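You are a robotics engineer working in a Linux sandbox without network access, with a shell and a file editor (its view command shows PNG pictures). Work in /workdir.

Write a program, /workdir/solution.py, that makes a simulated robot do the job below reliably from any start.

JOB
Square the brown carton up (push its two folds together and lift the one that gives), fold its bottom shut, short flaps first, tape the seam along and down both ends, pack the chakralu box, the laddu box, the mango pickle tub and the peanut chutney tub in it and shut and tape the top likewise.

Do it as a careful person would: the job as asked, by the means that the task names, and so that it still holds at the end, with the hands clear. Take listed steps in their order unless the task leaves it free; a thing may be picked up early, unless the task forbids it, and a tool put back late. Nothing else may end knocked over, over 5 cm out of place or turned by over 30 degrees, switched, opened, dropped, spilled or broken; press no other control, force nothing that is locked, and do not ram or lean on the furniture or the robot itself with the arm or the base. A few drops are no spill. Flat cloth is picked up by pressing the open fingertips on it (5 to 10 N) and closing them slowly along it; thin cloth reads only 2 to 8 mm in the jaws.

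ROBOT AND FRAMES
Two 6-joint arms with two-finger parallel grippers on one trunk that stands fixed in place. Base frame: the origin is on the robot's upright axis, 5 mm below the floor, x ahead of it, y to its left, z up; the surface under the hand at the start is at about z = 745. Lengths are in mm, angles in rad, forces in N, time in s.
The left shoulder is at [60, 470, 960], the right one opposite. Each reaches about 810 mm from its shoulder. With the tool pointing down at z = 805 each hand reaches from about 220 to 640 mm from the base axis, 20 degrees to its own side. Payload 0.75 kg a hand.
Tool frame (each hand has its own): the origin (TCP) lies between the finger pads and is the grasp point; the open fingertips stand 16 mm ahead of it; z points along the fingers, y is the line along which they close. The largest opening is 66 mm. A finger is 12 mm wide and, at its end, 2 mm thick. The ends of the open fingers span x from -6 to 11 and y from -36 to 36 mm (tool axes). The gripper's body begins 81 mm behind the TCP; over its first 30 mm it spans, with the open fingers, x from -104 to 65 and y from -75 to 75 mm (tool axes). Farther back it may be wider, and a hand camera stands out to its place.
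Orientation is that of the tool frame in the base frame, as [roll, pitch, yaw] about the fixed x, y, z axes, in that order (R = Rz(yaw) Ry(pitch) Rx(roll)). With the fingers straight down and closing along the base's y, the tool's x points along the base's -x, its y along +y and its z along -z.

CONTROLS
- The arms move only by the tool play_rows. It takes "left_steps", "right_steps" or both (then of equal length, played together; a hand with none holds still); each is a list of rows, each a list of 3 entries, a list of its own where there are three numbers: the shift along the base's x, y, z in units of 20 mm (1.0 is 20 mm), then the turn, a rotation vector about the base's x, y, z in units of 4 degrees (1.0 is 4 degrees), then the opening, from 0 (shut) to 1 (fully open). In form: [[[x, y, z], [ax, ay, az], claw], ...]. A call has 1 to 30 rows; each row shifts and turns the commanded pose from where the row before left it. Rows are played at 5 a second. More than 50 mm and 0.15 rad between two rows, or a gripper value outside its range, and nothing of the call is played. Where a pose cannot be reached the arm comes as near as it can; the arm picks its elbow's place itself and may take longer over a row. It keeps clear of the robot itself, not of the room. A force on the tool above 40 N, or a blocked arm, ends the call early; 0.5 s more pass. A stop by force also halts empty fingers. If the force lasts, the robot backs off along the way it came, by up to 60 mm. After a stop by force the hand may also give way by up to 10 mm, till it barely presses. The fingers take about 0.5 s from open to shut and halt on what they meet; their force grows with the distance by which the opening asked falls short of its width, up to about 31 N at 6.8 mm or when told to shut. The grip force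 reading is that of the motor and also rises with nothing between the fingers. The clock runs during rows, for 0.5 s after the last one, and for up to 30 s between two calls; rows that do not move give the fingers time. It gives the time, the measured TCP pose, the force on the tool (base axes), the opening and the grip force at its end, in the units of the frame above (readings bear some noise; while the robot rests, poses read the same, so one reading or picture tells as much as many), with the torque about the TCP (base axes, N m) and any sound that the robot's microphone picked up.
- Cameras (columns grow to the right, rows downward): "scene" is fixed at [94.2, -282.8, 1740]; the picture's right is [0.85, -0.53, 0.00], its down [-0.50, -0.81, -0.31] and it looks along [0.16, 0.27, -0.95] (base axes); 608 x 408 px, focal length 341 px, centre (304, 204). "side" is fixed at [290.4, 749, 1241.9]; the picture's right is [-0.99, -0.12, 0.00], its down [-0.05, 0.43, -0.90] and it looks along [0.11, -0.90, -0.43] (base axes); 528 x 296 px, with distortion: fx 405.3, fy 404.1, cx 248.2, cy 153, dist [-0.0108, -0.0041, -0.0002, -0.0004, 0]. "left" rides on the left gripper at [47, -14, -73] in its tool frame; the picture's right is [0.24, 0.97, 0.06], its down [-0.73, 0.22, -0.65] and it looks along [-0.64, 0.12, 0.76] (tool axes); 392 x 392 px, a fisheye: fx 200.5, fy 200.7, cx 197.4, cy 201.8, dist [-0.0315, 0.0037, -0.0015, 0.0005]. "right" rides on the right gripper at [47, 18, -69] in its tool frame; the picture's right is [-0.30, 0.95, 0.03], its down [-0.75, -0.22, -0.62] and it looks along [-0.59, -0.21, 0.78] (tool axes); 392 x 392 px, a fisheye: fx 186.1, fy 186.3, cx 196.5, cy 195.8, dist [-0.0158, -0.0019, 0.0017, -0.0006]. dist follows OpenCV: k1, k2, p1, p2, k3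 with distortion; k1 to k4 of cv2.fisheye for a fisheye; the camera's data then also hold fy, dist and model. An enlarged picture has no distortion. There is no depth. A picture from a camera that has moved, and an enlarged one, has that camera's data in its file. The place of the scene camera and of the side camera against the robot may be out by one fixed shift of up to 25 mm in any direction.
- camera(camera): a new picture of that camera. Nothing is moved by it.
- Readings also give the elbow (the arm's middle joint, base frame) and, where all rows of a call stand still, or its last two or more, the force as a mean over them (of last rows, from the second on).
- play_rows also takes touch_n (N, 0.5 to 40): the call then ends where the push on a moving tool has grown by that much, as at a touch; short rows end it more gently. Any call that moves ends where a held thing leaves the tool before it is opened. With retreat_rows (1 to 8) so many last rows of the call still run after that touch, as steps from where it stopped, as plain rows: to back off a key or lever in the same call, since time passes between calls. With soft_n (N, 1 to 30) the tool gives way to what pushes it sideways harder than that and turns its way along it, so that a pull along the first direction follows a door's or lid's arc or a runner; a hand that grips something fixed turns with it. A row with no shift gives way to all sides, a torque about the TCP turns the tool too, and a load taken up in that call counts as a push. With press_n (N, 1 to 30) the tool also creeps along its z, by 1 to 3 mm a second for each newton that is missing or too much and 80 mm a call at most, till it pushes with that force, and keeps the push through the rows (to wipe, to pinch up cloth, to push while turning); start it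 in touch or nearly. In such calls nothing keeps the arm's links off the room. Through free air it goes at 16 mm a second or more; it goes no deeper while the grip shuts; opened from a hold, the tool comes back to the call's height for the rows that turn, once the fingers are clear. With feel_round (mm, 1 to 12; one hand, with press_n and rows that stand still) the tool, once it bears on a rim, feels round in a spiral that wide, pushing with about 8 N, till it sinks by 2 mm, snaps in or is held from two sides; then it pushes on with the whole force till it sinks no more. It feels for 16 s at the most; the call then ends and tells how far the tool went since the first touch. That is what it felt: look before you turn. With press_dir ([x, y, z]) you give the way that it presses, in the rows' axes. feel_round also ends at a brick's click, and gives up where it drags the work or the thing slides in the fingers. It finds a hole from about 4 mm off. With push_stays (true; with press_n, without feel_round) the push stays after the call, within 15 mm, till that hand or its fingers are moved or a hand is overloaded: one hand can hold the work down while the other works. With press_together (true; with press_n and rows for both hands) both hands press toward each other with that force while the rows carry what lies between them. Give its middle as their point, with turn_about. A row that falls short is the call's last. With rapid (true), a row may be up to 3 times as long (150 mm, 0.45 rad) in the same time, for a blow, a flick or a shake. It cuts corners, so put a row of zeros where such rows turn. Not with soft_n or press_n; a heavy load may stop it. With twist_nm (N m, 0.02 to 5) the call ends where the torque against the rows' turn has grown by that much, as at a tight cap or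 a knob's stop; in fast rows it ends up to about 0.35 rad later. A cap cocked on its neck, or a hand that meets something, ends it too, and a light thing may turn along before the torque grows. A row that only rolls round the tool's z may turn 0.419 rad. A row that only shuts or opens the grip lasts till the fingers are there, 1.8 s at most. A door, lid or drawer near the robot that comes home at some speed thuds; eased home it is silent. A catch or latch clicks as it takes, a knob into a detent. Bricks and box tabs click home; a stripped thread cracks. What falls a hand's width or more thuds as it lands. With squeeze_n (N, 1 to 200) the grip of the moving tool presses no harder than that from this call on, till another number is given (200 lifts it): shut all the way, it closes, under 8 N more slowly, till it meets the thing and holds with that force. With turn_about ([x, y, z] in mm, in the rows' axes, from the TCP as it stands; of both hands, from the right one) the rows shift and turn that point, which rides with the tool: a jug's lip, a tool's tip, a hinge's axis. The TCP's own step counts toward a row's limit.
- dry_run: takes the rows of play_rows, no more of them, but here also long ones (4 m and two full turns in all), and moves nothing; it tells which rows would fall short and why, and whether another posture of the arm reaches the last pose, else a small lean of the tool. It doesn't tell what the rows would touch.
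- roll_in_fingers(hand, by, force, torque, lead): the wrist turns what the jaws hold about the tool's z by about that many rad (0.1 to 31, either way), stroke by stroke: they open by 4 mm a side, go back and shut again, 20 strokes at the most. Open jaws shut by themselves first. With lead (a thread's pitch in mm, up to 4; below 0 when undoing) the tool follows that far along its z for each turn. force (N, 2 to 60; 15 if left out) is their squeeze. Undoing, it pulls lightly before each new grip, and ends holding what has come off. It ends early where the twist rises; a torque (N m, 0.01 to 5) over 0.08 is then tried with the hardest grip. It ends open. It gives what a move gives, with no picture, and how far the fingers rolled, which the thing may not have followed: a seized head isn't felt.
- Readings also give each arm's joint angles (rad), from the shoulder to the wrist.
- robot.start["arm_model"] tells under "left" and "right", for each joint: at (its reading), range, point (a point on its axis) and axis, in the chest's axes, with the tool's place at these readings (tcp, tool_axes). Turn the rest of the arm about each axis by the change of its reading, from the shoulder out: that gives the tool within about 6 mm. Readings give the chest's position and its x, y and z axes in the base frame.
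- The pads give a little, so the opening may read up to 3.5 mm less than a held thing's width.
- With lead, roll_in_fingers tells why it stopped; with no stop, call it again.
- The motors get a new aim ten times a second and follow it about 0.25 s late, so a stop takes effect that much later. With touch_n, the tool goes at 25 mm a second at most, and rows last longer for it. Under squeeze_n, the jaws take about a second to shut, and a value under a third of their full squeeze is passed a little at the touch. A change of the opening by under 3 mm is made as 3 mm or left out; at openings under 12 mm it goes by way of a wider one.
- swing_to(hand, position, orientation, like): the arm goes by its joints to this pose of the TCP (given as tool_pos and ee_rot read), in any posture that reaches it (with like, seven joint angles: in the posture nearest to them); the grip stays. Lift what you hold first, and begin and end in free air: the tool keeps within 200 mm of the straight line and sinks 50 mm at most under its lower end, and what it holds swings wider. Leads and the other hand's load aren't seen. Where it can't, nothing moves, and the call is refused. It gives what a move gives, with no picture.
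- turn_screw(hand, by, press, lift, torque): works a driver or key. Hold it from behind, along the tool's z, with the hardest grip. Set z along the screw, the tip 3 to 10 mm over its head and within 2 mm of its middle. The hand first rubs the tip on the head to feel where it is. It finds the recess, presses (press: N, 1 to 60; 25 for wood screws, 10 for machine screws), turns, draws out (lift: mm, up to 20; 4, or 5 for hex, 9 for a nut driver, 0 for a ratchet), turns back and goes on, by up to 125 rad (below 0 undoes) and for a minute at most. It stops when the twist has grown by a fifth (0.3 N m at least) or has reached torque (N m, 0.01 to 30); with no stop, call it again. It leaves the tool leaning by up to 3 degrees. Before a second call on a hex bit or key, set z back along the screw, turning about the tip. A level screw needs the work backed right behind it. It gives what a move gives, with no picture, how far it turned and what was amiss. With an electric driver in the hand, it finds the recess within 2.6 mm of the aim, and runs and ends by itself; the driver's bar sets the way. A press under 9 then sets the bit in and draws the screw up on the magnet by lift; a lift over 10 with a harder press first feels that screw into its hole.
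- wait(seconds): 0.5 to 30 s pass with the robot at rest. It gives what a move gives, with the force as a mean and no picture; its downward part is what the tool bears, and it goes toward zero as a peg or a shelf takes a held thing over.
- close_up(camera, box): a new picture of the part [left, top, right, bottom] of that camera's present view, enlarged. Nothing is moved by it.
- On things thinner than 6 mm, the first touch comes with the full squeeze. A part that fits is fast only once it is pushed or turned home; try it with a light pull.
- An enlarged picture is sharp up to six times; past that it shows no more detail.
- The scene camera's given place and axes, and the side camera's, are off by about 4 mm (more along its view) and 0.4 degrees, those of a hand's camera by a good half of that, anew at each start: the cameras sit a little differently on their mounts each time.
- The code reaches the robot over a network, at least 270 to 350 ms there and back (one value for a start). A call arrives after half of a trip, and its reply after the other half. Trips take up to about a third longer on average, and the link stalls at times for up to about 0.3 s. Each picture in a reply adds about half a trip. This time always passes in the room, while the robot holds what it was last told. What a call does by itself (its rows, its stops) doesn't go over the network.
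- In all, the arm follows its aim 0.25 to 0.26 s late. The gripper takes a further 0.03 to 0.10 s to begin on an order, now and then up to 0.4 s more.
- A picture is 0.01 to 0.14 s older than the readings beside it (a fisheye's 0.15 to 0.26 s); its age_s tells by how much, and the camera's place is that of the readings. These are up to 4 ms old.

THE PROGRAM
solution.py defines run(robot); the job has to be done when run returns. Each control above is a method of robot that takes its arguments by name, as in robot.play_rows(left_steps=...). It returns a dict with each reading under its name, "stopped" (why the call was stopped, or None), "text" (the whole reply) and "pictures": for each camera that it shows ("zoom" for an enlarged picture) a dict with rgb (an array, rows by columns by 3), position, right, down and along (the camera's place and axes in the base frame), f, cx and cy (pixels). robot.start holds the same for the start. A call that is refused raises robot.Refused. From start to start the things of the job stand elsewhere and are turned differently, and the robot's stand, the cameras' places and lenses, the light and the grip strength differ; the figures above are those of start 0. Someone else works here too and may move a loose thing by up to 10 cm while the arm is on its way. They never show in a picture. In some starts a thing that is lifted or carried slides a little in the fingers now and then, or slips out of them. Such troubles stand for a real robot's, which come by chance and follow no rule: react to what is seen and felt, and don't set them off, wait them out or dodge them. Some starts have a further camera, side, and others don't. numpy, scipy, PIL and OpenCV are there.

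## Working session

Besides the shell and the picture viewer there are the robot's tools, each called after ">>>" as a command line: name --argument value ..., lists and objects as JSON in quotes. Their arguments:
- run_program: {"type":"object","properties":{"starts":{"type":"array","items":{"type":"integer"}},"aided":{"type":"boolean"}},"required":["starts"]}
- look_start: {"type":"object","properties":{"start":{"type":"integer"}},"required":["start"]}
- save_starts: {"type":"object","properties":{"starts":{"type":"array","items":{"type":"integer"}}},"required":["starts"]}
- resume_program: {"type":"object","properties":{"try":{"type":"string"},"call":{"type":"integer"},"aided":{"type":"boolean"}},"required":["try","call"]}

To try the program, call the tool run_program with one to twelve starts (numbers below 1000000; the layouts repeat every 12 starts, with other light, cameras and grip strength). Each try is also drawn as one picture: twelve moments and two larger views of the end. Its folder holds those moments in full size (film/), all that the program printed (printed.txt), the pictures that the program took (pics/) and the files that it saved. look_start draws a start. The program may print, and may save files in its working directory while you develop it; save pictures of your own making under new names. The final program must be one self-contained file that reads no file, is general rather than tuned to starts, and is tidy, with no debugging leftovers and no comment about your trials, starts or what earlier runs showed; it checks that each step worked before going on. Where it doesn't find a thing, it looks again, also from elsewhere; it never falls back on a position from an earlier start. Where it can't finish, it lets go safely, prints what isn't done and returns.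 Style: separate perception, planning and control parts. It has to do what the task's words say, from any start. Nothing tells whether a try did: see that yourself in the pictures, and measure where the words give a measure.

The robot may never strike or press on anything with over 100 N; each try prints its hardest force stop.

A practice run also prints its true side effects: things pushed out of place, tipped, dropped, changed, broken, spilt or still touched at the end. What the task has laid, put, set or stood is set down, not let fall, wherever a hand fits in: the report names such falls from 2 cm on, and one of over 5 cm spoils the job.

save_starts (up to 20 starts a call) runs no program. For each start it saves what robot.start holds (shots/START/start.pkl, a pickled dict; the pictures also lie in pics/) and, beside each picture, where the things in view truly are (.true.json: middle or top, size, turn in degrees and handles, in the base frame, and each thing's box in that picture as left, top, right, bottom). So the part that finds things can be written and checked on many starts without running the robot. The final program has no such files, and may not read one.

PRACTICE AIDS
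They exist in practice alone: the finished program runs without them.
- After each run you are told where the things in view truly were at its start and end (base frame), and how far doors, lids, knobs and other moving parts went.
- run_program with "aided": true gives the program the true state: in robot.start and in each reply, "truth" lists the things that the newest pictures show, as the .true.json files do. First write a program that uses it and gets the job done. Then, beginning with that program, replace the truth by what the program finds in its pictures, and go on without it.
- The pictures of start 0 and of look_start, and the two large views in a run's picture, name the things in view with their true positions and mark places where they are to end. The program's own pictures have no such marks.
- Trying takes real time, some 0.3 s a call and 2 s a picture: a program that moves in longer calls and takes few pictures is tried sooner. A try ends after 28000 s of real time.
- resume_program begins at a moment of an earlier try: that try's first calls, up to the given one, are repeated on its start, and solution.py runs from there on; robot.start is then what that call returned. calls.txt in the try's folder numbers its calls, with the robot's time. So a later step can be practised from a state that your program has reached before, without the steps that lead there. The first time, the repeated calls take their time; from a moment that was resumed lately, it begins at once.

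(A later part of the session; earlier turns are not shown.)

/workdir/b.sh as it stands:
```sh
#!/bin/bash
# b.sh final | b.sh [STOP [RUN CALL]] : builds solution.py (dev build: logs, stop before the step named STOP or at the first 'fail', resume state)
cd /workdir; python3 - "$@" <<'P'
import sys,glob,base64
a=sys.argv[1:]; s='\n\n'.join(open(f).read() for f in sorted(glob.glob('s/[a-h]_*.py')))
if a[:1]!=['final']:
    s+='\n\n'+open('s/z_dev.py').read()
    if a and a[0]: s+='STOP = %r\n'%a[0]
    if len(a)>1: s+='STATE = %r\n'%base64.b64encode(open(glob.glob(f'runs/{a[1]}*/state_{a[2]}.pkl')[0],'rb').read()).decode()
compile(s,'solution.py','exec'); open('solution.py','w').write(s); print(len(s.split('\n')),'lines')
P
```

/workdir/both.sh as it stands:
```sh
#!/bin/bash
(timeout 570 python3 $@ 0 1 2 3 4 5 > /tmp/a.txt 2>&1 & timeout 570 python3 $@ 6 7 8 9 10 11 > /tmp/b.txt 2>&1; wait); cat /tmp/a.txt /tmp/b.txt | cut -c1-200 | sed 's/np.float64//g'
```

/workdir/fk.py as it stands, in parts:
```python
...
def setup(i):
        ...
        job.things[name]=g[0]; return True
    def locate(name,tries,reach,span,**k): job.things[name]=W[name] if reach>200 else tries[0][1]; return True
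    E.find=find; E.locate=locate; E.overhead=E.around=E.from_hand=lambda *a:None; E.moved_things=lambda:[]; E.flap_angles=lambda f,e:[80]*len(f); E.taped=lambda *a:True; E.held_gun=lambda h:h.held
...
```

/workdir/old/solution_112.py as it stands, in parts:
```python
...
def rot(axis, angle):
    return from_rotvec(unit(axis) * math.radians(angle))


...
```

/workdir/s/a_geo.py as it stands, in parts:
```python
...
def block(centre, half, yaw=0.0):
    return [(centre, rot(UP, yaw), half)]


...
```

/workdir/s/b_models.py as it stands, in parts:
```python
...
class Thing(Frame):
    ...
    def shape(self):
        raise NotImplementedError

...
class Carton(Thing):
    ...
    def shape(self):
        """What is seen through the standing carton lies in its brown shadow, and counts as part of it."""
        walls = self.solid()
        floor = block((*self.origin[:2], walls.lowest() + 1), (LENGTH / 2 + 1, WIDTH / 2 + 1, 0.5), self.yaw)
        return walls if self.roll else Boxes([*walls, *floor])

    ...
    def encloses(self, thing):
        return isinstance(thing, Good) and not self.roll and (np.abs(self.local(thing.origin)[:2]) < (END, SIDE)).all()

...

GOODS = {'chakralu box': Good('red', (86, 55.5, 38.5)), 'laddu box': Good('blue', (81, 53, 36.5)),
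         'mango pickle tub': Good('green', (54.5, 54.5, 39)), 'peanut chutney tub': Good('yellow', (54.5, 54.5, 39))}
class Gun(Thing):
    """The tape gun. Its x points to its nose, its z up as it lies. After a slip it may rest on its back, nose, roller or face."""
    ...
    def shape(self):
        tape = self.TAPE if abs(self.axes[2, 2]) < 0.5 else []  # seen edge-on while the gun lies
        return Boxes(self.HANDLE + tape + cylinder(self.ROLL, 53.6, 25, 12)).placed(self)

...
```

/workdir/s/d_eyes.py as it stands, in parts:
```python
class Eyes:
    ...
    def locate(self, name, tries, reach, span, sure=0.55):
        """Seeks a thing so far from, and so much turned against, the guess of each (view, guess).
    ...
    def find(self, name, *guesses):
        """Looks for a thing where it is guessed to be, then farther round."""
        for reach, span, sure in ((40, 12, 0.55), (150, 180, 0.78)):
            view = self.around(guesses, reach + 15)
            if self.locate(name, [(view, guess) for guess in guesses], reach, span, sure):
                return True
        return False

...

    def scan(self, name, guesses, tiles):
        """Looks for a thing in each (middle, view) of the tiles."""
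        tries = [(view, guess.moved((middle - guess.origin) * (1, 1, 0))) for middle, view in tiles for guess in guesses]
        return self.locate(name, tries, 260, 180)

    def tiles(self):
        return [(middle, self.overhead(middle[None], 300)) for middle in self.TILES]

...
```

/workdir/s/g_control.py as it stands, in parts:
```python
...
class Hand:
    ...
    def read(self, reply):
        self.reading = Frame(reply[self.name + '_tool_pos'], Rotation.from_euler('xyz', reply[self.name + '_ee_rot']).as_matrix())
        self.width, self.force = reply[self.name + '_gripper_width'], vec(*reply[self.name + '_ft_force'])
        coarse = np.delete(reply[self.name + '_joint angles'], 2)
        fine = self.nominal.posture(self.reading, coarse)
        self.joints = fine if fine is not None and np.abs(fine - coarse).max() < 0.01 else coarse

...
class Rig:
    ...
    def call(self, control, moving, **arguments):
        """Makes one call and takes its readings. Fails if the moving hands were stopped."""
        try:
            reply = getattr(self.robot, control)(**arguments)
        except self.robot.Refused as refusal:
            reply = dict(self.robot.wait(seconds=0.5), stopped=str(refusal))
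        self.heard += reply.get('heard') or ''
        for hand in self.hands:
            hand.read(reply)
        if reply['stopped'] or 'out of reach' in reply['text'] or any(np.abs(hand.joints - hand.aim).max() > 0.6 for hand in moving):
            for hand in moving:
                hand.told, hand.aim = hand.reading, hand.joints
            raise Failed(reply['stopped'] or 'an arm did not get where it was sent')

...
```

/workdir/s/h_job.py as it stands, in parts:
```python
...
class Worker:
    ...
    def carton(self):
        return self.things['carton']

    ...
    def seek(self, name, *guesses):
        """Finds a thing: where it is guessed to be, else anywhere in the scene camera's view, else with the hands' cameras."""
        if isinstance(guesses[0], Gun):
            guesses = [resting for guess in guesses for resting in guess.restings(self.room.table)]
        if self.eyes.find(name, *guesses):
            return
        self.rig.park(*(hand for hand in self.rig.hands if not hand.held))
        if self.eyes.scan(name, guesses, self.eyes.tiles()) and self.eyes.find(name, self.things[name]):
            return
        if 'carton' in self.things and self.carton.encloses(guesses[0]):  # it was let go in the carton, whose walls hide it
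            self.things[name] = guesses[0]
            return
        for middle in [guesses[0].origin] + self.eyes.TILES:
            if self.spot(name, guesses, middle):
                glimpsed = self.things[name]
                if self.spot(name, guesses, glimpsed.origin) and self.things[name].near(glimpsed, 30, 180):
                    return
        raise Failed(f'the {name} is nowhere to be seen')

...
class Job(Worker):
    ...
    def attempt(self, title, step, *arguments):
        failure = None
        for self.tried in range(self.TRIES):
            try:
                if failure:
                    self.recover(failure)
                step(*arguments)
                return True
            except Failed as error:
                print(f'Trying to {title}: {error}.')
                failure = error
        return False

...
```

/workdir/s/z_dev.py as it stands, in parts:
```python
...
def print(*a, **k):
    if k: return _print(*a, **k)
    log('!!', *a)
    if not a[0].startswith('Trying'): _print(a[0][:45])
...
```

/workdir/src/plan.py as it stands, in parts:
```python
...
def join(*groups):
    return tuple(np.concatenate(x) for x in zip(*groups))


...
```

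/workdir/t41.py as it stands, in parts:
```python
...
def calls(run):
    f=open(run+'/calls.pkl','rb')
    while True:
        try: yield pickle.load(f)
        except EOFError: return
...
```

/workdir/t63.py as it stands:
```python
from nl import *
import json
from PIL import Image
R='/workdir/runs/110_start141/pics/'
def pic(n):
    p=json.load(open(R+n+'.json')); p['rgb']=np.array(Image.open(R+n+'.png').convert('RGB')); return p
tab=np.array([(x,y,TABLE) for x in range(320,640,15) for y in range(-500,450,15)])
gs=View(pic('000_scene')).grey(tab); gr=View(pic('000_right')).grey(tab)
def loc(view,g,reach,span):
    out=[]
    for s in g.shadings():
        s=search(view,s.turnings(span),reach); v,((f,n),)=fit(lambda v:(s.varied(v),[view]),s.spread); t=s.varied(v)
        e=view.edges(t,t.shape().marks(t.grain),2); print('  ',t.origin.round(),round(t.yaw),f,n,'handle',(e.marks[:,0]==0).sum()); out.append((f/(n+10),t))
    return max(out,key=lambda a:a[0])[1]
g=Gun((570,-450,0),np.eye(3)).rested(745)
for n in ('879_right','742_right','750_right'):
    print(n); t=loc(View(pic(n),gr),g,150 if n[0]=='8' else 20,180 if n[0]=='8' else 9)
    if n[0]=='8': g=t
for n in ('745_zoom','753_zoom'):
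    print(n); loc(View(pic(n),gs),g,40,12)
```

```bash
cd /workdir && cat s/e_room.py
```

```text
# ====================================================================== planning

class Way:
    """A stroke as one hand is to make it: named phases of poses that are told in a frame, and the joints' path through them."""

    def __init__(self, hand, frame, phases, loose=()):
        self.hand, self.frame, self.phases, self.loose = hand, frame, phases, loose
        self.path, self.swept, self.gap, self.ease, self.blockers = None, None, 12.0, 0.0, set()

    def poses(self, *phases):
        return [self.frame.outer(pose) for phase in phases or self.phases for pose in self.phases.get(phase, ())]

    def hemmed(self, gaps):
        """Takes note of the least gap to each thing. A loose thing that is in the way can be set aside."""
        self.blockers |= {name for name in self.loose if gaps.get(name, 99) < 3}
        self.gap = min([self.gap] + [gap for name, gap in gaps.items() if name not in self.blockers])

    @property
    def lifts(self):
        return self.poses('lift')[-1].origin[2] > self.poses('reach')[0].origin[2] + 10

    @property
    def possible(self):
        return self.gap > 0 and self.ease > 0

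    @property
    def merit(self):
        return min(self.gap, 60 * self.ease) + 0.3 * (self.gap + 30 * self.ease) - 7 * len(self.blockers) - 50 * (not self.possible)


class Room:
    """What the arms have to keep clear of, and ways round it."""
    MARGIN = 14.0
    SAFE_FRONT, SAFE_SPAN = 430.0, 440.0  # from so far ahead, and up to so far aside, what slips from the fingers stays on the table
    STAND = Boxes(block((0, 0, 740), (188, 700, 95)) + block((60, 470, 900), (60, 60, 100)) + block((60, -470, 900), (60, 60, 100)))
    SWEEP = vec(600, 600, 450, 200, 220, 120)

    def __init__(self, hands):
        self.hands, self.things, self.loose = hands, {}, {'tape gun', *GOODS}
        self.table = TABLE + 65  # keeps the arms above the things till these and the table have been found
        self.random = np.random.default_rng(0)

    def solids(self, *without):
        solids = {'stand': self.STAND, 'table': Boxes(block((500, 0, self.table - 300), (900, 1400, 300)))}
        solids.update((name, thing.solid()) for name, thing in self.things.items())
        return {name: solid for name, solid in solids.items() if name not in without}

    @contextlib.contextmanager
    def meanwhile(self, name, value):
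        before = getattr(self, name)
        setattr(self, name, value)
        try:
            yield
        finally:
            setattr(self, name, before)

    def leaving(self, *names):
        """Meanwhile, ways are planned round these things instead of through their places."""
        return self.meanwhile('loose', self.loose - set(names))

    def wary(self):
        """Meanwhile, the arms keep above whatever may lie unseen on the table."""
        return self.meanwhile('table', TABLE + 100)

    @staticmethod
    def gaps(balls, solids):
        """Each solid's distance from a set of balls, or from each of many sets."""
        return {name: (solid.distance(balls[..., :3]) - balls[..., 3]).min(-1) for name, solid in solids.items()}

    def gauge(self, hand):
        """A function that tells for postures of the arm how far it is from the other arm, from each thing and from its own axis."""
        solids, other = self.solids(), self.hands[hand is self.hands[0]].balls()[0]

        def gaps(postures):
            balls = hand.balls(postures)
            squares = (balls[..., :3] ** 2).sum(-1, keepdims=True) + (other[:, :3] ** 2).sum(-1) - 2 * balls[..., :3] @ other[:, :3].T
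            _, wrist, _, waist, _, tool = hand.arm.links(postures)
            columns = [(np.sqrt(np.abs(squares)) - other[:, 3] - balls[..., 3:]).min((1, 2)) - 8, *self.gaps(balls, solids).values(),
                       ((wrist - hand.arm.shoulder) * waist[..., 0]).sum(1) - 60]
            if hand.held:
                columns.append(self.MARGIN + 40 * hand.arm.reserve(postures, hand.held))
            if isinstance(hand.held, Gun):  # it would pivot in the fingers if its axle did not stay level
                columns.append(self.MARGIN + 11 - 100 * np.abs(tool[:, 2] @ hand.held.axes[:, 2]))
            return np.column_stack(columns)

        return gaps

    @staticmethod
    def paths(hand, poses):
        """Each run of the joints that takes the tool straight from pose to pose, with the jaws' openings along it."""
        stops = poses[:1] + [stop for a, b in zip(poses, poses[1:]) for stop in a.towards(b, a.strides(b, 20, 6))]
        for first in hand.arm.postures(stops[0]):
            path = [first]
            for stop in stops:
                q = hand.solve(stop, path[-1])
                if q is None or np.abs(q - path[-1]).max() > 0.45 or abs(q[4]) < 0.12:
                    break
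                path.append(q)
            else:
                yield np.array(path[1:]), np.array([stop.grip for stop in stops])

    def choose(self, hand, frame, stroke, *choices, touching=('carton',), takes=None, sweeps=np.zeros((0, 4))):
        """The best way to make a stroke. Each of the choices lists values for one of its arguments, the preferred ones first.
        The stroke may touch some things, take one of them along, or move one through the balls that it sweeps."""
        best, best_score = None, -np.inf
        solids, others = self.solids(), self.solids('table', *touching)
        for picks in sorted(itertools.product(*map(enumerate, choices)), key=lambda picks: sum(k for k, _ in picks)):
            cost = 0.4 * sum(k for k, _ in picks)
            if best_score > 15 - cost:
                break
            phases = stroke(*(value for _, value in picks))
            for path, grips in self.paths(hand, Way(hand, frame, phases).poses()):
                way, balls = Way(hand, frame, phases, self.loose), hand.arm.balls(path, hand.width if hand.held else grips[0] * OPENING)
                held = way.poses('reach')[0].inner(takes) if takes else hand.held
                cargo = hand.arm.carried(path[grips == 0], held.balls()) if held else [sweeps]
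                way.path, way.swept = path, np.vstack([*balls, *cargo])
                reserve = hand.arm.reserve(path[grips == 0], held) if takes and way.lifts else hand.arm.reserve(path, hand.held)
                way.ease = min(0.35, hand.arm.margin(path), np.abs(path[:, 4]).min(), path[:, 2].min() - 0.6, 0.1 + reserve.min() / 3)
                if isinstance(takes, Gun) and way.lifts:  # a wound-up wrist could only be unwound by a somersault of the gun
                    way.ease = min(way.ease, 2.9 - abs(path[-1, 3] + path[-1, 5]))
                way.hemmed(self.gaps(way.swept, others))
                way.hemmed(self.gaps(balls[0], solids))
                way.hemmed({} if 'table' in touching else self.gaps(np.vstack(balls), {'table': solids['table']}))
                score = way.merit - cost - 0.3 * np.abs(path[0] - hand.aim).sum()
                if score > best_score:
                    best, best_score = way, score
        if best is None or not best.possible:
            raise NoRoom(f'the {hand.name} hand has no room or reach for {stroke.__name__.replace("_", " ")}')
        return best

    @staticmethod
    def arch(hand, start, goal, rise):
        """The joints' run that takes the tool up, over and down from one posture to the other, and tilts a load no more than need be.
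        Where the wrist is straight at the goal, the run ends just short of it."""
        a, b = hand.arm.tool(start), hand.arm.tool(goal)
        twist = wrap(2 * math.degrees(math.atan2(*Rotation.from_matrix(b.axes @ a.axes.T).as_quat()[2:])))
        tilt, (low, high) = rotvec(rot(UP, -twist) @ b.axes @ a.axes.T), sorted([a.origin[2], b.origin[2]])
        for turn in (twist, twist - math.copysign(360, twist)):
            poses = [a] + [Frame(np.minimum(a.origin + (b.origin - a.origin) * t + UP * rise, (np.inf, np.inf, max(high, low + rise))),
                                 rot(UP, turn * t) @ from_rotvec(tilt * t) @ a.axes) for t in np.linspace(0, 1, 13)] + [b]
            run = [start]
            for stop in (stop for near, far in zip(poses, poses[1:]) for stop in near.towards(far, near.strides(far, 15, 3))):
                q = hand.solve(stop, run[-1])
                if q is None or abs(q[4]) < 0.04 or np.abs(q - run[-1]).max() > 0.6:
                    break
                run.append(q)
            miss = run[-1] - goal
            if np.abs(miss if goal[4] else [*miss[:3], miss[4], miss[3] + miss[5]]).max() < 0.12:
                return run
        return []

    def ferries(self, hand, goal):
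        """Runs of the joints that take a load to the goal, first those that keep it low and well over the table.
        The gun may go by a posture that has its axle level and the wrist straight, which can swing over there."""
        def risk(run):
            _, _, place, _, _, tool = hand.arm.links(np.array(run))
            x, y, z = (place + tool @ hand.held.point(hand.held.MASS)).T
            return (z - self.table + 5 * np.maximum(np.abs(y) - self.SAFE_SPAN, 0) + 3 * np.maximum(self.SAFE_FRONT - x, 0)).sum()

        hubs, runs = [], []
        if isinstance(hand.held, Gun):
            x, _, z = hand.held.axes[:, 2]
            hubs = [np.r_[np.radians([waist, lean, 90 + slope - lean, 0, 0]), sign * math.acos(min(1.0, abs(z * sin(slope) / (x * cos(slope)))))]
                    for slope, lean in ((33, 3), (30, 8), (24, 8)) for waist in (0, 10, 20, -14) for sign in (1, -1)]
        for rise in range(0, 300, 25):
            halves = [(self.arch(hand, hand.aim, hub, rise), self.arch(hand, goal, hub, rise % 75)) for hub in hubs]
            runs += [self.arch(hand, hand.aim, goal, rise)] + [there + back[::-1] for there, back in halves if there and back]
        return sorted(filter(None, runs), key=risk)

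    def route(self, hand, goal):
        """The corners of a free way through the joints' space, from the present aim to the goal."""
        gaps, ends = self.gauge(hand), np.array([hand.aim, goal])
        tight = gaps(ends)[:, None] - 1.0

        def free(*corners):
            postures = np.vstack([np.linspace(a, b, 2 + int(np.linalg.norm((b - a) * self.SWEEP) / 15))[1:] for a, b in zip(corners, corners[1:])])
            away = np.linalg.norm((postures - ends[:, None]) * self.SWEEP, axis=2, keepdims=True)
            needed = np.minimum((tight + 0.1 * away).min(0), self.MARGIN)
            return all((gaps(postures[k::4]) >= needed[k::4]).all() for k in range(min(4, len(postures))))

        def grow(tree, target):
            branch = min(tree, key=lambda branch: np.linalg.norm((branch[-1] - target) * self.SWEEP))
            share = next((share for share in (1.0, 0.4, 0.15) if free(branch[-1], branch[-1] + (target - branch[-1]) * share)), 0)
            if share:
                tree.append(branch + [branch[-1] + (target - branch[-1]) * share])
            return share == 1.0

        def shortened(path):
            corners = path[:1]
            while len(path) > 1:
                path = path[next((k for k in range(len(path) - 1, 1, -1) if free(path[0], path[k])), 1):]
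                corners.append(path[0])
            return corners

        for run in itertools.chain(self.ferries(hand, goal) if hand.held else (), [[hand.aim]]):
            if run and free(*run, goal):
                return run[1:] + [goal]
        widening = np.minimum(1 + np.arange(150) / 25, 2.5)[:, None, None]
        low = np.maximum(ends.min(0) - widening * vec(0.5, 0.8, 0.6, 0.5, 0.6, 0.4), np.r_[-2.0, -0.9, 0.5, Arm.LOW[3:] + 0.12])
        high = np.minimum(ends.max(0) + widening * vec(0.3, 0.1, 0.6, 0.5, 0.6, 0.4), np.r_[2.0, 1.1, 2.6, Arm.HIGH[3:] - 0.12])
        trees, batches = [[[end]] for end in ends], self.random.uniform(low, high, (150, 40, 6))
        for target in (posture for batch in batches for posture in batch[gaps(batch).min(1) > self.MARGIN]):
            if all([grow(tree, target) for tree in trees]):
                path = shortened(trees[0][-1] + trees[1][-1][-2::-1])
                for _ in range(2):
                    path = shortened([a + (b - a) * k / 4 for a, b in zip(path, path[1:]) for k in range(4)] + path[-1:])[::-1]
                return path[1:]
        raise Failed(f'there is no free way for the {hand.name} arm')

    def escape(self, hand):
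        """Postures along the best straight way out, for a hand that has stopped near or on something."""
        gaps, tool, ways = self.gauge(hand), hand.goal, []
        for direction in (-tool.axes[:, 2], UP, UP - tool.axes[:, 2], X, -X, Y, -Y):
            stops = (hand.solve(tool.moved(unit(direction) * distance), hand.aim) for distance in range(10, 200, 10))
            path = [hand.aim, *itertools.takewhile(lambda q: q is not None, stops)]
            short = np.maximum(self.MARGIN - gaps(np.array(path)).min(1), 0)
            ways.append((short[:short.argmin()].sum() + 20 * short.min(), path[:short.argmin() + 1]))
        return min(ways, key=lambda way: way[0])[1]

    def viewpoints(self, hand, target, count, azimuths=range(0, 360, 45), slopes=(50, 75), distances=(240, 310)):
        """Postures, as unlike as may be, from which the hand's camera looks at the target."""
        found = []
        for azimuth, slope, distance, roll in itertools.product(azimuths, slopes, distances, range(0, 360, 40)):
            sight = rot(UP, azimuth) @ vec(cos(slope), 0, -sin(slope))
            camera = Frame(target - sight * distance, tool_axes(sight, UP) @ rot(UP, roll))
            found += [q for q in hand.arm.postures(camera.outer(hand.calibration.mount.inner(BASE)))
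                      if hand.arm.margin(q) > 0.25 and abs(q[4]) > 0.35 and abs(q[3]) < 1.9 and q[2] > 0.8]
        found = np.reshape(found, (-1, 6))
        found = found[self.gauge(hand)(found).min(1) > 25]
        picked = sorted(found, key=lambda q: np.abs(q - hand.aim).sum())[:1]
        while 0 < len(picked) < min(count, len(found)):
            picked.append(found[np.linalg.norm((found[:, None] - picked) * vec(2, 2, 2, 1, 1, 0.6), axis=2).min(1).argmax()])
        tour = picked[:1]
        while len(picked) > 1:
            tour.append(picked.pop(1 + np.abs(np.array(picked[1:]) - tour[-1]).sum(1).argmin()))
        return tour
```

```bash
cd /workdir && cat > solution.py <<'E'
def run(robot):
    print('\n'.join(l for l in robot.start['text'].split('\n') if not l.startswith(('left_', 'chest'))))
E
```

```text
(no output)
```

>>> resume_program --try "112_start144" --call 774

```text
start 144: the simulator could not run this start; take another
```

```bash
cd /workdir && python3 - <<'E'
L=[l.split() for l in open('runs/110_start132/calls.txt')]
for i in range(len(L)-4):
    if [l[3] for l in L[i:i+4]]==['play_rows','swing_to']*2: print([' '.join(l) for l in L[i-6:i+5]])
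E
grep -l "tape the top: an arm did not get" runs/*/log.txt runs/*/printed.txt
```

```text
['676 1902.2 s play_rows', '677 1903.5 s wait', '678 1907.3 s play_rows', '679 1911.0 s play_rows', '680 1918.0 s play_rows', '681 1923.5 s play_rows', '682 1924.7 s play_rows', '683 1925.8 s swing_to', '684 1927.2 s play_rows', '685 1929.4 s swing_to', '686 1935.7 s play_rows']
runs/107_start96/log.txt
runs/108_start128/printed.txt
runs/110_start132/printed.txt
runs/112_start144/printed.txt
```

```bash
cd /workdir && grep -B6 -A3 "did not get" runs/107_start96/log.txt | cut -c1-300; cat > t66.py <<'E'
from nl import *
np.set_printoptions(precision=2)
for n,name,kw,d in calls('/workdir/runs/107_start96'):
    if 701<=n<=709: print(n,name,len(kw.get('right_steps',[])),np.array(d.get('right_joint angles',[])),d.get('stopped'),[l for l in d['text'].split('\n') if not l.startswith(('left_','right_','chest','t:'))])
E
python3 t66.py
```

```text
#690  at ['over', 'reach', 'lift'] r  0.23
#692   see tape [ 432.1 -517.4  775.1] -39.0 | err [ 1.1 -0.4  1.1] 0.0 tilt 0 [160, 173] r20
#693      over r [-2.6  0.   1.6] F4 w46
#697   see tape [ 432.2 -517.2  775.1] -39.1 | err [ 1.2 -0.2  1.1] -0.1 tilt 0 [137, 162] r20
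#698      reach r [3.5 0.2 0.3] F8 w46
#702      lift r [-0.   1.3 -0.1] F7 w22
#704 !! Trying to tape the top: an arm did not get where it was sent.
#715      ready r [-0.1  2.6 -0.6] F7 w46
#718   see tape [ 429.8 -511.2  775.1] -39.1 | err [0.8 1.8 1.1] -0.1 tilt 0 [150, 171] r40
#719   see carton [ 408.7 -179.9  798.4] -52.2 roll 0 skew 90 | err [ 1.7 -1.3  1.2] -0.1 roll 0 tip 0 skew 90 [[53, 87, -1, -1], [-1, -1, -1, -1]] [170, 172] r40
701 play_rows 14 [ 0.15  0.03  0.    2.75 -2.81  0.41  0.95] None ["right joints allow a turn about the tool's z of: [2.094, -4.014]"]
702 play_rows 14 [ 0.72  0.14  0.    2.79 -2.16  1.22  1.61] None ["right joints allow a turn about the tool's z of: [1.396, -4.538]"]
703 play_rows 21 [ 0.39 -0.01  0.    2.19 -1.97  0.09  1.31] None ["right joints allow a turn about the tool's z of: [1.92, -4.538]"]
704 play_rows 21 [ 0.35  0.04  0.    2.12 -1.19  0.04  0.57] None ["right joints allow a turn about the tool's z of: [3.316, -3.491]"]
705 play_rows 0 [ 0.35  0.04  0.    2.12 -1.18  0.04  0.56] None ["left joints allow a turn about the tool's z of: [2.967, -2.967]"]
706 swing_to 0 [ 0.35  0.04  0.    2.12 -1.13  0.04  0.51] None []
707 play_rows 1 [ 0.35  0.04  0.    2.1  -0.98  0.04  0.35] None ["right joints allow a turn about the tool's z of: [3.491, -3.665]"]
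708 swing_to 0 [ 0.35  0.04  0.    2.1  -1.02  0.04  0.41] None []
709 play_rows 18 [ 0.39 -0.01  0.    2.25 -2.24  0.17  1.57] None ["right joints allow a turn about the tool's z of: [1.571, -4.712]"]
```

```bash
cd /workdir && python3 - <<'E'
import re,glob,numpy as np
for k in ('peanut','mango','chakralu','laddu'):
    v=[(int(a),int(b)) for f in glob.glob('runs/10*/log.txt') for a,b in re.findall(r'see %s \[.*\[(\d+), (\d+)\] r260'%k,open(f).read())]
    s=np.array([a/(b+10) for a,b in v]); print(k,len(s),np.percentile(s,[0,5,25,50]).round(2),np.median([b for a,b in v]))
def sub(f,a,b):
    s=open(f).read(); assert s.count(a)==1,(f,a,s.count(a)); open(f,'w').write(s.replace(a,b))
sub('s/b_models.py','''        tape = self.TAPE if abs(self.axes[2, 2]) < 0.5 else []  # seen edge-on while the gun lies
''','''        """While the gun lies, its tape is seen edge-on. A part that is hidden in the roll then keeps the others' numbers."""
        tape = self.TAPE if abs(self.axes[2, 2]) < 0.5 else block(self.ROLL, (3, 3, 3))
''')
sub('s/g_control.py','''    @property
    def has_lost_hold(self):''','''    @property
    def is_astray(self):
        """Whether the arm is far from its aim. Of a straight wrist's two rolls, only the sum counts."""
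        miss = self.joints - self.aim
        return np.abs(miss if abs(self.aim[4]) > 0.12 else [*miss[:3], miss[4], miss[3] + miss[5]]).max() > 0.6

    @property
    def has_lost_hold(self):''')
sub('s/g_control.py',"any(np.abs(hand.joints - hand.aim).max() > 0.6 for hand in moving)","any(hand.is_astray for hand in moving)")
sub('s/d_eyes.py',"def scan(self, name, guesses, tiles):","def scan(self, name, guesses, tiles, sure=0.55):")
sub('s/d_eyes.py',"return self.locate(name, tries, 260, 180)","return self.locate(name, tries, 260, 180, sure)")
sub('s/h_job.py','''        if self.eyes.scan(name, guesses, self.eyes.tiles()) and self.eyes.find(name, self.things[name]):
            return
        if 'carton' in self.things and self.carton.encloses(guesses[0]):  # it was let go in the carton, whose walls hide it
''','''        inside = 'carton' in self.things and self.carton.encloses(guesses[0])  # it was let go in the carton, whose walls may hide it
        if self.eyes.scan(name, guesses, self.eyes.tiles(), 0.68 if inside else 0.55) and self.eyes.find(name, self.things[name]):
            return
        if inside:
''')
sub('s/h_job.py',"            except Failed as error:\n                print(f'Trying","            except Exception as error:  # whatever has gone wrong, the hands have to be freed\n                print(f'Trying")
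E
cat s/a_geo.py | sed -n 1,183p
```

```text
peanut 21 [0.74 0.81 0.86 0.87] 67.0
mango 21 [0.85 0.86 0.86 0.87] 66.0
chakralu 21 [0.89 0.9  0.9  0.9 ] 88.0
laddu 21 [0.74 0.74 0.81 0.89] 84.0
"""Squares up a carton, shuts and tapes its bottom, packs four goods in it, and shuts and tapes its top.

The parts, in order: geometry, models, perception, planning, control, and the job that ties them together.
Lengths are in mm and forces in N. Angles are in degrees, but for those of the joints.
"""
import collections
import contextlib
import copy
import itertools
import math

import cv2
import numpy as np
from scipy.optimize import least_squares
from scipy.spatial.transform import Rotation


class Failed(Exception):
    """A step could not be done as planned."""


class NoRoom(Failed):
    """No way to do a step could be planned."""


class InTheWay(NoRoom):
    """A loose thing blocks some ways, and cannot be set aside as things stand."""

    def __init__(self, name, ways):
        super().__init__(f'the {name} is in the way')
        self.name, self.ways = name, ways


# ====================================================================== geometry

X, Y, UP = np.eye(3)


def vec(*values):
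    return np.array(values, float)


def unit(v):
    v = np.asarray(v, float)
    return v / np.maximum(np.linalg.norm(v, axis=-1, keepdims=True), 1e-12)


def sin(angle):
    return math.sin(math.radians(angle))


def cos(angle):
    return math.cos(math.radians(angle))


def wrap(angle, period=360):
    return (angle + period / 2) % period - period / 2


def from_rotvec(w):
    return cv2.Rodrigues(np.asarray(w, float))[0]


def rotvec(axes):
    return Rotation.from_matrix(axes).as_rotvec()


def rot(axis, angle):
    return from_rotvec(unit(axis) * math.radians(angle))


def tool_axes(pointing, closing):
    z = unit(pointing)
    y = unit(np.asarray(closing, float) - z * np.dot(z, closing))
    return np.column_stack([np.cross(y, z), y, z])


class Frame:
    """A place with three axes."""

    def __init__(self, origin, axes):
        self.origin, self.axes = np.asarray(origin, float), np.asarray(axes, float)

    @property
    def yaw(self):
        return math.degrees(math.atan2(self.axes[1, 0], self.axes[0, 0]))

    def point(self, local):
        return self.origin + np.asarray(local, float) @ self.axes.T

    def local(self, point):
        return (point - self.origin) @ self.axes

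    def but(self, **changes):
        """A copy that differs in these attributes."""
        other = copy.copy(self)
        other.__dict__.update(changes)
        return other

    def moved(self, shift, turn=0.0):
        return self.but(origin=self.origin + shift, axes=rot(UP, turn) @ self.axes)

    def near(self, other, distance, turn):
        return math.dist(self.origin[:2], other.origin[:2]) <= distance and abs(wrap(self.yaw - other.yaw)) <= turn

    def towards(self, other, strides):
        """The frames after each of so many strides on the straight way to the other one, with that one's attributes."""
        shift, turn = (other.origin - self.origin) / strides, rotvec(other.axes @ self.axes.T) / strides
        return [other.but(origin=self.origin + shift * k, axes=from_rotvec(turn * k) @ self.axes) for k in range(1, strides + 1)]

    def strides(self, other, distance, turn):
        """How many strides of at most this distance and turn lead to the other frame."""
        angle = math.degrees(math.acos(np.clip((np.sum(self.axes * other.axes) - 1) / 2, -1, 1)))
        return max(1, math.ceil(max(math.dist(self.origin, other.origin) / distance, angle / turn) - 0.01))

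    def outer(self, frame):
        """A frame that is given in this one, told from outside."""
        return frame.but(origin=self.point(frame.origin), axes=self.axes @ frame.axes)

    def inner(self, frame):
        """An outside frame, told in this one."""
        return frame.but(origin=self.local(frame.origin), axes=self.axes.T @ frame.axes)


BASE = Frame(np.zeros(3), np.eye(3))


class Boxes:
    """A solid made of boxes, each given by its centre, axes and half sizes."""

    def __init__(self, boxes):
        self.centres, self.axes, self.halves = (np.array(column, float) for column in zip(*boxes))

    def __iter__(self):
        return zip(self.centres, self.axes, self.halves)

    def placed(self, frame):
        return Boxes(zip(frame.point(self.centres), frame.axes @ self.axes, self.halves))

    def lowest(self):
        return (self.centres[:, 2] - (np.abs(self.axes[:, 2]) * self.halves).sum(1)).min()

    def turned_in(self, vectors):
        """The vectors in the axes of each box."""
        return (vectors @ self.axes.transpose(1, 0, 2).reshape(3, -1)).reshape(vectors.shape[:-1] + self.halves.shape)

    def distance(self, points):
        """Signed distance from each point to the solid."""
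        d = np.abs(self.turned_in(points) - np.einsum('bi,bij->bj', self.centres, self.axes)) - self.halves
        return (np.linalg.norm(np.maximum(d, 0), axis=-1) + np.minimum(d.max(-1), 0)).min(-1)

    def hit(self, origin, rays):
        """The multiple of each ray at which it first meets the solid; infinite where it misses."""
        start = np.einsum('bi,bij->bj', origin - self.centres, self.axes)
        rays = self.turned_in(rays) + 1e-12
        a, b = (-self.halves - start) / rays, (self.halves - start) / rays
        near, far = np.minimum(a, b).max(-1), np.maximum(a, b).min(-1)
        return np.where((near <= far) & (far > 0), near, np.inf).min(-1)

    def marks(self, step):
        """Marks along all edges: rows of the box's number, the edge's axis and the place in half sizes."""
        marks = []
        for number, half in enumerate(self.halves):
            for axis in range(3):
                count = int(2 * half[axis] / step + 0.25)
                marks += [(number, axis, *corner[:axis], (2 * k + 1) / count - 1, *corner[axis:])
                          for k in range(count) for corner in itertools.product((-1, 1), repeat=2)]
        return np.array(marks)

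    def at(self, marks):
        """The places of the marks."""
        number = marks[:, 0].astype(int)
        return self.centres[number] + np.einsum('nij,nj->ni', self.axes[number], marks[:, 2:] * self.halves[number])


def block(centre, half, yaw=0.0):
    return [(centre, rot(UP, yaw), half)]


def cylinder(centre, radius, half_height, count=8):
    """An upright cylinder as boxes that cross at its axis."""
    half = radius * 0.993, radius * math.tan(math.pi / 2 / count), half_height
    return [(centre, rot(UP, 180 * k / count), half) for k in range(count)]
```

```bash
cd /workdir && sed -i 's/block(self.ROLL, (3, 3, 3))/block(self.ROLL, (1, 1, 1))/' s/b_models.py && cat > t67.py <<'E'
from nl import *
print([len(Gun((0,0,0),rot(X,a)).shape().halves) for a in range(0,181,20)])
E
python3 t67.py; python3 t63.py | head -3; timeout 560 ./both.sh fk.py > /dev/null; grep -cE "FAILED|Trying|Error" /tmp/a.txt /tmp/b.txt; grep -c "calls" /tmp/a.txt /tmp/b.txt; ./b.sh final && cp solution.py old/solution_114.py && rm -rf old/s_114 && cp -r s old/s_114 && diff old/solution_112.py solution.py
```

```text
[14, 14, 14, 14, 14, 14, 14, 14, 14, 14]
879_right
   [ 612. -449.  774.] -45 132 174 handle 61
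   [ 612. -449.  774.] -46 124 174 handle 57
/tmp/a.txt:12
/tmp/b.txt:12
/tmp/a.txt:6
/tmp/b.txt:6
2090 lines
350c350,351
<         tape = self.TAPE if abs(self.axes[2, 2]) < 0.5 else []  # seen edge-on while the gun lies
---
>         """While the gun lies, its tape is seen edge-on. A part that is hidden in the roll then keeps the others' numbers."""
>         tape = self.TAPE if abs(self.axes[2, 2]) < 0.5 else block(self.ROLL, (1, 1, 1))
738c739
<     def scan(self, name, guesses, tiles):
---
>     def scan(self, name, guesses, tiles, sure=0.55):
741c742
<         return self.locate(name, tries, 260, 180)
---
>         return self.locate(name, tries, 260, 180, sure)
1291a1293,1298
>     def is_astray(self):
>         """Whether the arm is far from its aim. Of a straight wrist's two rolls, only the sum counts."""
>         miss = self.joints - self.aim
>         return np.abs(miss if abs(self.aim[4]) > 0.12 else [*miss[:3], miss[4], miss[3] + miss[5]]).max() > 0.6
> 
>     @property
1345c1352
<         if reply['stopped'] or 'out of reach' in reply['text'] or any(np.abs(hand.joints - hand.aim).max() > 0.6 for hand in moving):
---
>         if reply['stopped'] or 'out of reach' in reply['text'] or any(hand.is_astray for hand in moving):
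1523c1530,1531
<         if self.eyes.scan(name, guesses, self.eyes.tiles()) and self.eyes.find(name, self.things[name]):
---
>         inside = 'carton' in self.things and self.carton.encloses(guesses[0])  # it was let go in the carton, whose walls may hide it
>         if self.eyes.scan(name, guesses, self.eyes.tiles(), 0.68 if inside else 0.55) and self.eyes.find(name, self.things[name]):
1525c1533
<         if 'carton' in self.things and self.carton.encloses(guesses[0]):  # it was let go in the carton, whose walls hide it
---
>         if inside:
1819c1827
<             except Failed as error:
---
>             except Exception as error:  # whatever has gone wrong, the hands have to be freed
```

```bash
cd /workdir && grep -E "FAILED|Trying|Error" /tmp/a.txt | sort | uniq -c | cut -c1-220
```

```text
      1 FAILED    calls 82 robot time 211 cpu 1
      1 FAILED    calls 84 robot time 220 cpu 1
      1 FAILED    calls 85 robot time 222 cpu 1
      1 FAILED    calls 89 robot time 228 cpu 1
      1 FAILED    calls 90 robot time 225 cpu 1
      1 FAILED    calls 91 robot time 234 cpu 1
      6 Trying to find the other things: setup.<locals>.locate() takes 4 positional arguments but 5 were given.
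```

```bash
cd /workdir && sed -i 's/def locate(name,tries,reach,span,\*\*k)/def locate(name,tries,reach,span,*a,**k)/' fk.py; timeout 560 ./both.sh fk.py > /dev/null; grep -cE "FAILED|Trying|Error" /tmp/a.txt /tmp/b.txt; grep -c "calls" /tmp/a.txt /tmp/b.txt; cmp solution.py old/solution_114.py
```

```text
/tmp/a.txt:0
/tmp/b.txt:0
/tmp/a.txt:6
/tmp/b.txt:6
```

>>> run_program --starts '[156,157,158,159,160,161,162,163,164,165,166,167]'

```text
start 156: the program ran to its end; ended at 2247 s after 802 calls; force stops 0; side effects: none; picture: runs/114_start156/film.png
truly, at the start (base frame, mm): brown carton middle [362.0, -12.0, 747.0], turned -93.0 degrees; chakralu box middle [543.0, 200.0, 763.0], turned 178.0 degrees; brown carton inside top [317.0, -10.0, 824.0], turned -93.0 degrees; laddu box middle [318.0, 220.0, 762.0], turned -150.0 degrees; mango pickle tub middle [238.0, -368.0, 765.0], turned -81.0 degrees; peanut chutney tub middle [361.0, -332.0, 765.0], turned -88.0 degrees; brown carton left wall middle [363.0, 23.0, 753.0], turned to 2.0 degrees (shut 90.0, open 0.0); brown carton left bottom flap middle [279.0, 27.0, 753.0], turned to 0.0 degrees (shut 90.0, open 0.0); brown carton left top flap middle [448.0, 19.0, 753.0], turned to 0.0 degrees (shut 90.0, open 0.0); brown carton front bottom flap middle [273.0, -8.0, 747.0], turned to 0.0 degrees (shut 90.0, open 0.0); brown carton front top flap middle [451.0, -16.0, 747.0], turned to 0.0 degrees (shut 90.0, open 0.0); brown carton back wall middle [355.0, -162.0, 756.0], turned to 178.0 degrees (shut 90.0, open 0.0); brown carton back bottom flap middle [266.0, -157.0, 756.0], turned to 0.0 degrees (shut 90.0, open 0.0); brown carton back top flap middle [443.0, -166.0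, 756.0], turned to 0.0 degrees (shut 90.0, open 0.0)
truly, at the end (base frame, mm): brown carton middle [470.0, -130.0, 797.0], turned -52.0 degrees; chakralu box middle [481.0, -214.0, 770.0], turned -142.0 degrees; brown carton inside top [409.0, -178.0, 753.0], turned -52.0 degrees; laddu box middle [400.0, -107.0, 769.0], turned -141.0 degrees; mango pickle tub middle [440.0, -156.0, 768.0], turned 165.0 degrees; peanut chutney tub middle [381.0, -203.0, 768.0], turned 100.0 degrees; red tape gun middle [437.0, -517.0, 774.0], turned -40.0 degrees; brown carton back wall middle [349.0, -225.0, 797.0], turned to 90.1 degrees (shut 90.0, open 0.0); brown carton back top flap middle [379.0, -201.0, 848.0], turned to 90.2 degrees (shut 90.0, open 0.0); brown carton right top flap middle [455.0, -236.0, 844.0], turned to 90.0 degrees (shut 90.0, open 0.0); brown carton right wall middle [478.0, -266.0, 797.0], turned to 89.9 degrees (shut 90.0, open 0.0)
truly, parts that move: brown carton left wall turns from 90 (shut) to 0 (open) degrees: 2 at the start, 2 to 135 on the way, 89.9 at the end; brown carton left bottom flap turns from 90 (shut) to 0 (open) degrees: 0 at the start, 0 to 126.2 on the way, 89.7 at the end; brown carton left top flap turns from 90 (shut) to 0 (open) degrees: 0 at the start, 0 to 125.6 on the way, 90 at the end; brown carton front bottom flap turns from 90 (shut) to 0 (open) degrees: 0 at the start, -0.7 to 90.3 on the way, 90 at the end; brown carton front top flap turns from 90 (shut) to 0 (open) degrees: 0 at the start, -0.5 to 90.5 on the way, 90.3 at the end; brown carton back wall turns from 90 (shut) to 0 (open) degrees: 178 at the start, 45 to 178 on the way, 90.1 at the end; brown carton back bottom flap turns from 90 (shut) to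 0 (open) degrees: 0 at the start, 0 to 90.6 on the way, 90 at the end; brown carton back top flap turns from 90 (shut) to 0 (open) degrees: 0 at the start, -1 to 90.4 on the way, 90.2 at the end
Trying to pack the chakralu box: stopped in row 6 (left hand): the held thing left the tool; the commanded pose is now the measured one.
The carton is packed and taped.

start 157: the program ran to its end; ended at 2227 s after 821 calls; force stops 0; side effects: none; picture: runs/114_start157/film.png
truly, at the start (base frame, mm): brown carton middle [414.0, 66.0, 738.0], turned -104.0 degrees; chakralu box middle [590.0, 280.0, 756.0], turned -1.0 degrees; brown carton inside top [370.0, 77.0, 815.0], turned -104.0 degrees; laddu box middle [387.0, 285.0, 755.0], turned 2.0 degrees; mango pickle tub middle [445.0, -371.0, 756.0], turned -57.0 degrees; peanut chutney tub middle [375.0, -293.0, 756.0], turned -87.0 degrees; brown carton back wall middle [378.0, -79.0, 747.0], turned to 178.0 degrees (shut 90.0, open 0.0); brown carton back bottom flap middle [292.0, -58.0, 747.0], turned to 0.0 degrees (shut 90.0, open 0.0); brown carton left bottom flap middle [339.0, 120.0, 744.0], turned to 0.0 degrees (shut 90.0, open 0.0); brown carton back top flap middle [465.0, -100.0, 747.0], turned to 0.0 degrees (shut 90.0, open 0.0); brown carton front bottom flap middle [327.0, 87.0, 738.0], turned to 0.0 degrees (shut 90.0, open 0.0); brown carton left wall middle [422.0, 101.0, 744.0], turned to 2.0 degrees (shut 90.0, open 0.0); brown carton left top flap middle [505.0, 81.0, 744.0], turned to 0.0 degrees (shut 90.0, open 0.0); brown carton front top flap middle [500.0, 45.0, 738.0], turned to 0.0 degrees (shut 90.0, open 0.0)
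truly, at the end (base frame, mm): brown carton middle [484.0, -74.0, 788.0], turned -58.0 degrees; chakralu box middle [484.0, -162.0, 763.0], turned 33.0 degrees; brown carton inside top [419.0, -115.0, 744.0], turned -58.0 degrees; laddu box middle [409.0, -38.0, 762.0], turned 32.0 degrees; mango pickle tub middle [451.0, -93.0, 759.0], turned -57.0 degrees; peanut chutney tub middle [385.0, -135.0, 759.0], turned 93.0 degrees
truly, parts that move: brown carton back wall turns from 90 (shut) to 0 (open) degrees: 178 at the start, 45 to 178 on the way, 90 at the end; brown carton back bottom flap turns from 90 (shut) to 0 (open) degrees: 0 at the start, 0 to 90.6 on the way, 90 at the end; brown carton left bottom flap turns from 90 (shut) to 0 (open) degrees: 0 at the start, 0 to 127.5 on the way, 89.7 at the end; brown carton back top flap turns from 90 (shut) to 0 (open) degrees: 0 at the start, -1.4 to 90.3 on the way, 90.2 at the end; brown carton front bottom flap turns from 90 (shut) to 0 (open) degrees: 0 at the start, -0.8 to 90.3 on the way, 90 at the end; brown carton left wall turns from 90 (shut) to 0 (open) degrees: 2 at the start, 2 to 135 on the way, 90 at the end; brown carton left top flap turns from 90 (shut) to 0 (open) degrees: 0 at the start, -0.9 to 124.4 on the way, 90 at the end; brown carton front top flap turns from 90 (shut) to 0 (open) degrees: 0 at the start, -1.7 to 90.6 on the way, 90.3 at the end
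The carton is packed and taped.

start 158: the program ran to its end; ended at 2112 s after 746 calls; force stops 0; side effects: none; picture: runs/114_start158/film.png
truly, at the start (base frame, mm): brown carton middle [437.0, 61.0, 743.0], turned -82.0 degrees; chakralu box middle [386.0, 256.0, 759.0], turned -31.0 degrees; brown carton inside top [393.0, 54.0, 819.0], turned -82.0 degrees; laddu box middle [482.0, 213.0, 758.0], turned 0.0 degrees; mango pickle tub middle [313.0, -324.0, 760.0], turned -91.0 degrees; peanut chutney tub middle [239.0, -401.0, 760.0], turned -112.0 degrees; brown carton back bottom flap middle [371.0, -101.0, 752.0], turned to 0.0 degrees (shut 90.0, open 0.0); brown carton back wall middle [459.0, -88.0, 752.0], turned to 178.0 degrees (shut 90.0, open 0.0); brown carton left bottom flap middle [348.0, 83.0, 749.0], turned to 0.0 degrees (shut 90.0, open 0.0); brown carton left wall middle [432.0, 95.0, 749.0], turned to 2.0 degrees (shut 90.0, open 0.0); brown carton back top flap middle [547.0, -75.0, 752.0], turned to 0.0 degrees (shut 90.0, open 0.0); brown carton front bottom flap middle [349.0, 48.0, 743.0], turned to 0.0 degrees (shut 90.0, open 0.0); brown carton left top flap middle [516.0, 108.0, 749.0], turned to 0.0 degrees (shut 90.0, open 0.0); brown carton front top flap middle [525.0, 73.0, 743.0], turned to 0.0 degrees (shut 90.0, open 0.0); red tape gun middle [419.0, -451.0, 770.0], turned 74.0 degrees; carton leaflet middle [766.0, -100.0, 874.0], turned -97.0 degrees
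truly, at the end (base frame, mm): brown carton middle [472.0, -131.0, 793.0], turned -52.0 degrees; chakralu box middle [483.0, -214.0, 766.0], turned 38.0 degrees; brown carton inside top [412.0, -179.0, 749.0], turned -52.0 degrees; laddu box middle [401.0, -107.0, 765.0], turned -141.0 degrees; mango pickle tub middle [442.0, -154.0, 764.0], turned -115.0 degrees; peanut chutney tub middle [382.0, -202.0, 764.0], turned -43.0 degrees; red tape gun middle [426.0, -448.0, 770.0], turned 73.0 degrees; brown carton back wall middle [351.0, -226.0, 793.0], turned to 89.8 degrees (shut 90.0, open 0.0); brown carton back top flap middle [381.0, -202.0, 844.0], turned to 90.2 degrees (shut 90.0, open 0.0); brown carton right top flap middle [458.0, -236.0, 840.0], turned to 90.0 degrees (shut 90.0, open 0.0)
truly, parts that move: brown carton back bottom flap turns from 90 (shut) to 0 (open) degrees: 0 at the start, 0 to 90.3 on the way, 90 at the end; brown carton back wall turns from 90 (shut) to 0 (open) degrees: 178 at the start, 45 to 178 on the way, 89.8 at the end; brown carton left bottom flap turns from 90 (shut) to 0 (open) degrees: 0 at the start, 0 to 122.7 on the way, 89.7 at the end; brown carton left wall turns from 90 (shut) to 0 (open) degrees: 2 at the start, 2 to 135 on the way, 90.2 at the end; brown carton back top flap turns from 90 (shut) to 0 (open) degrees: 0 at the start, -0.3 to 90.3 on the way, 90.2 at the end; brown carton front bottom flap turns from 90 (shut) to 0 (open) degrees: 0 at the start, -1.5 to 90.3 on the way, 90 at the end; brown carton left top flap turns from 90 (shut) to 0 (open) degrees: 0 at the start, 0 to 126.8 on the way, 90 at the end; brown carton front top flap turns from 90 (shut) to 0 (open) degrees: 0 at the start, -1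 to 90.7 on the way, 90.3 at the end
The carton is packed and taped.

start 159: the program ran to its end; ended at 2236 s after 827 calls; force stops 0; side effects: none; picture: runs/114_start159/film.png
truly, at the start (base frame, mm): brown carton middle [403.0, -88.0, 738.0], turned -111.0 degrees; chakralu box middle [324.0, 263.0, 754.0], turned -19.0 degrees; brown carton inside top [361.0, -72.0, 815.0], turned -111.0 degrees; laddu box middle [302.0, -395.0, 753.0], turned -170.0 degrees; mango pickle tub middle [228.0, -347.0, 755.0], turned -100.0 degrees; peanut chutney tub middle [530.0, 184.0, 755.0], turned -77.0 degrees; brown carton back bottom flap middle [266.0, -196.0, 747.0], turned to 0.0 degrees (shut 90.0, open 0.0); brown carton back wall middle [349.0, -228.0, 747.0], turned to 178.0 degrees (shut 90.0, open 0.0); brown carton left bottom flap middle [336.0, -25.0, 744.0], turned to 0.0 degrees (shut 90.0, open 0.0); brown carton right bottom flap middle [257.0, -230.0, 741.0], turned to -0.0 degrees (shut 90.0, open 0.0); brown carton front bottom flap middle [320.0, -56.0, 738.0], turned to 0.0 degrees (shut 90.0, open 0.0); brown carton back top flap middle [432.0, -260.0, 747.0], turned to 0.0 degrees (shut 90.0, open 0.0); brown carton left wall middle [415.0, -55.0, 744.0], turned to 2.0 degrees (shut 90.0, open 0.0); brown carton front top flap middle [486.0, -120.0, 738.0], turned to 0.0 degrees (shut 90.0, open 0.0); brown carton left top flap middle [495.0, -86.0, 744.0], turned to 0.0 degrees (shut 90.0, open 0.0)
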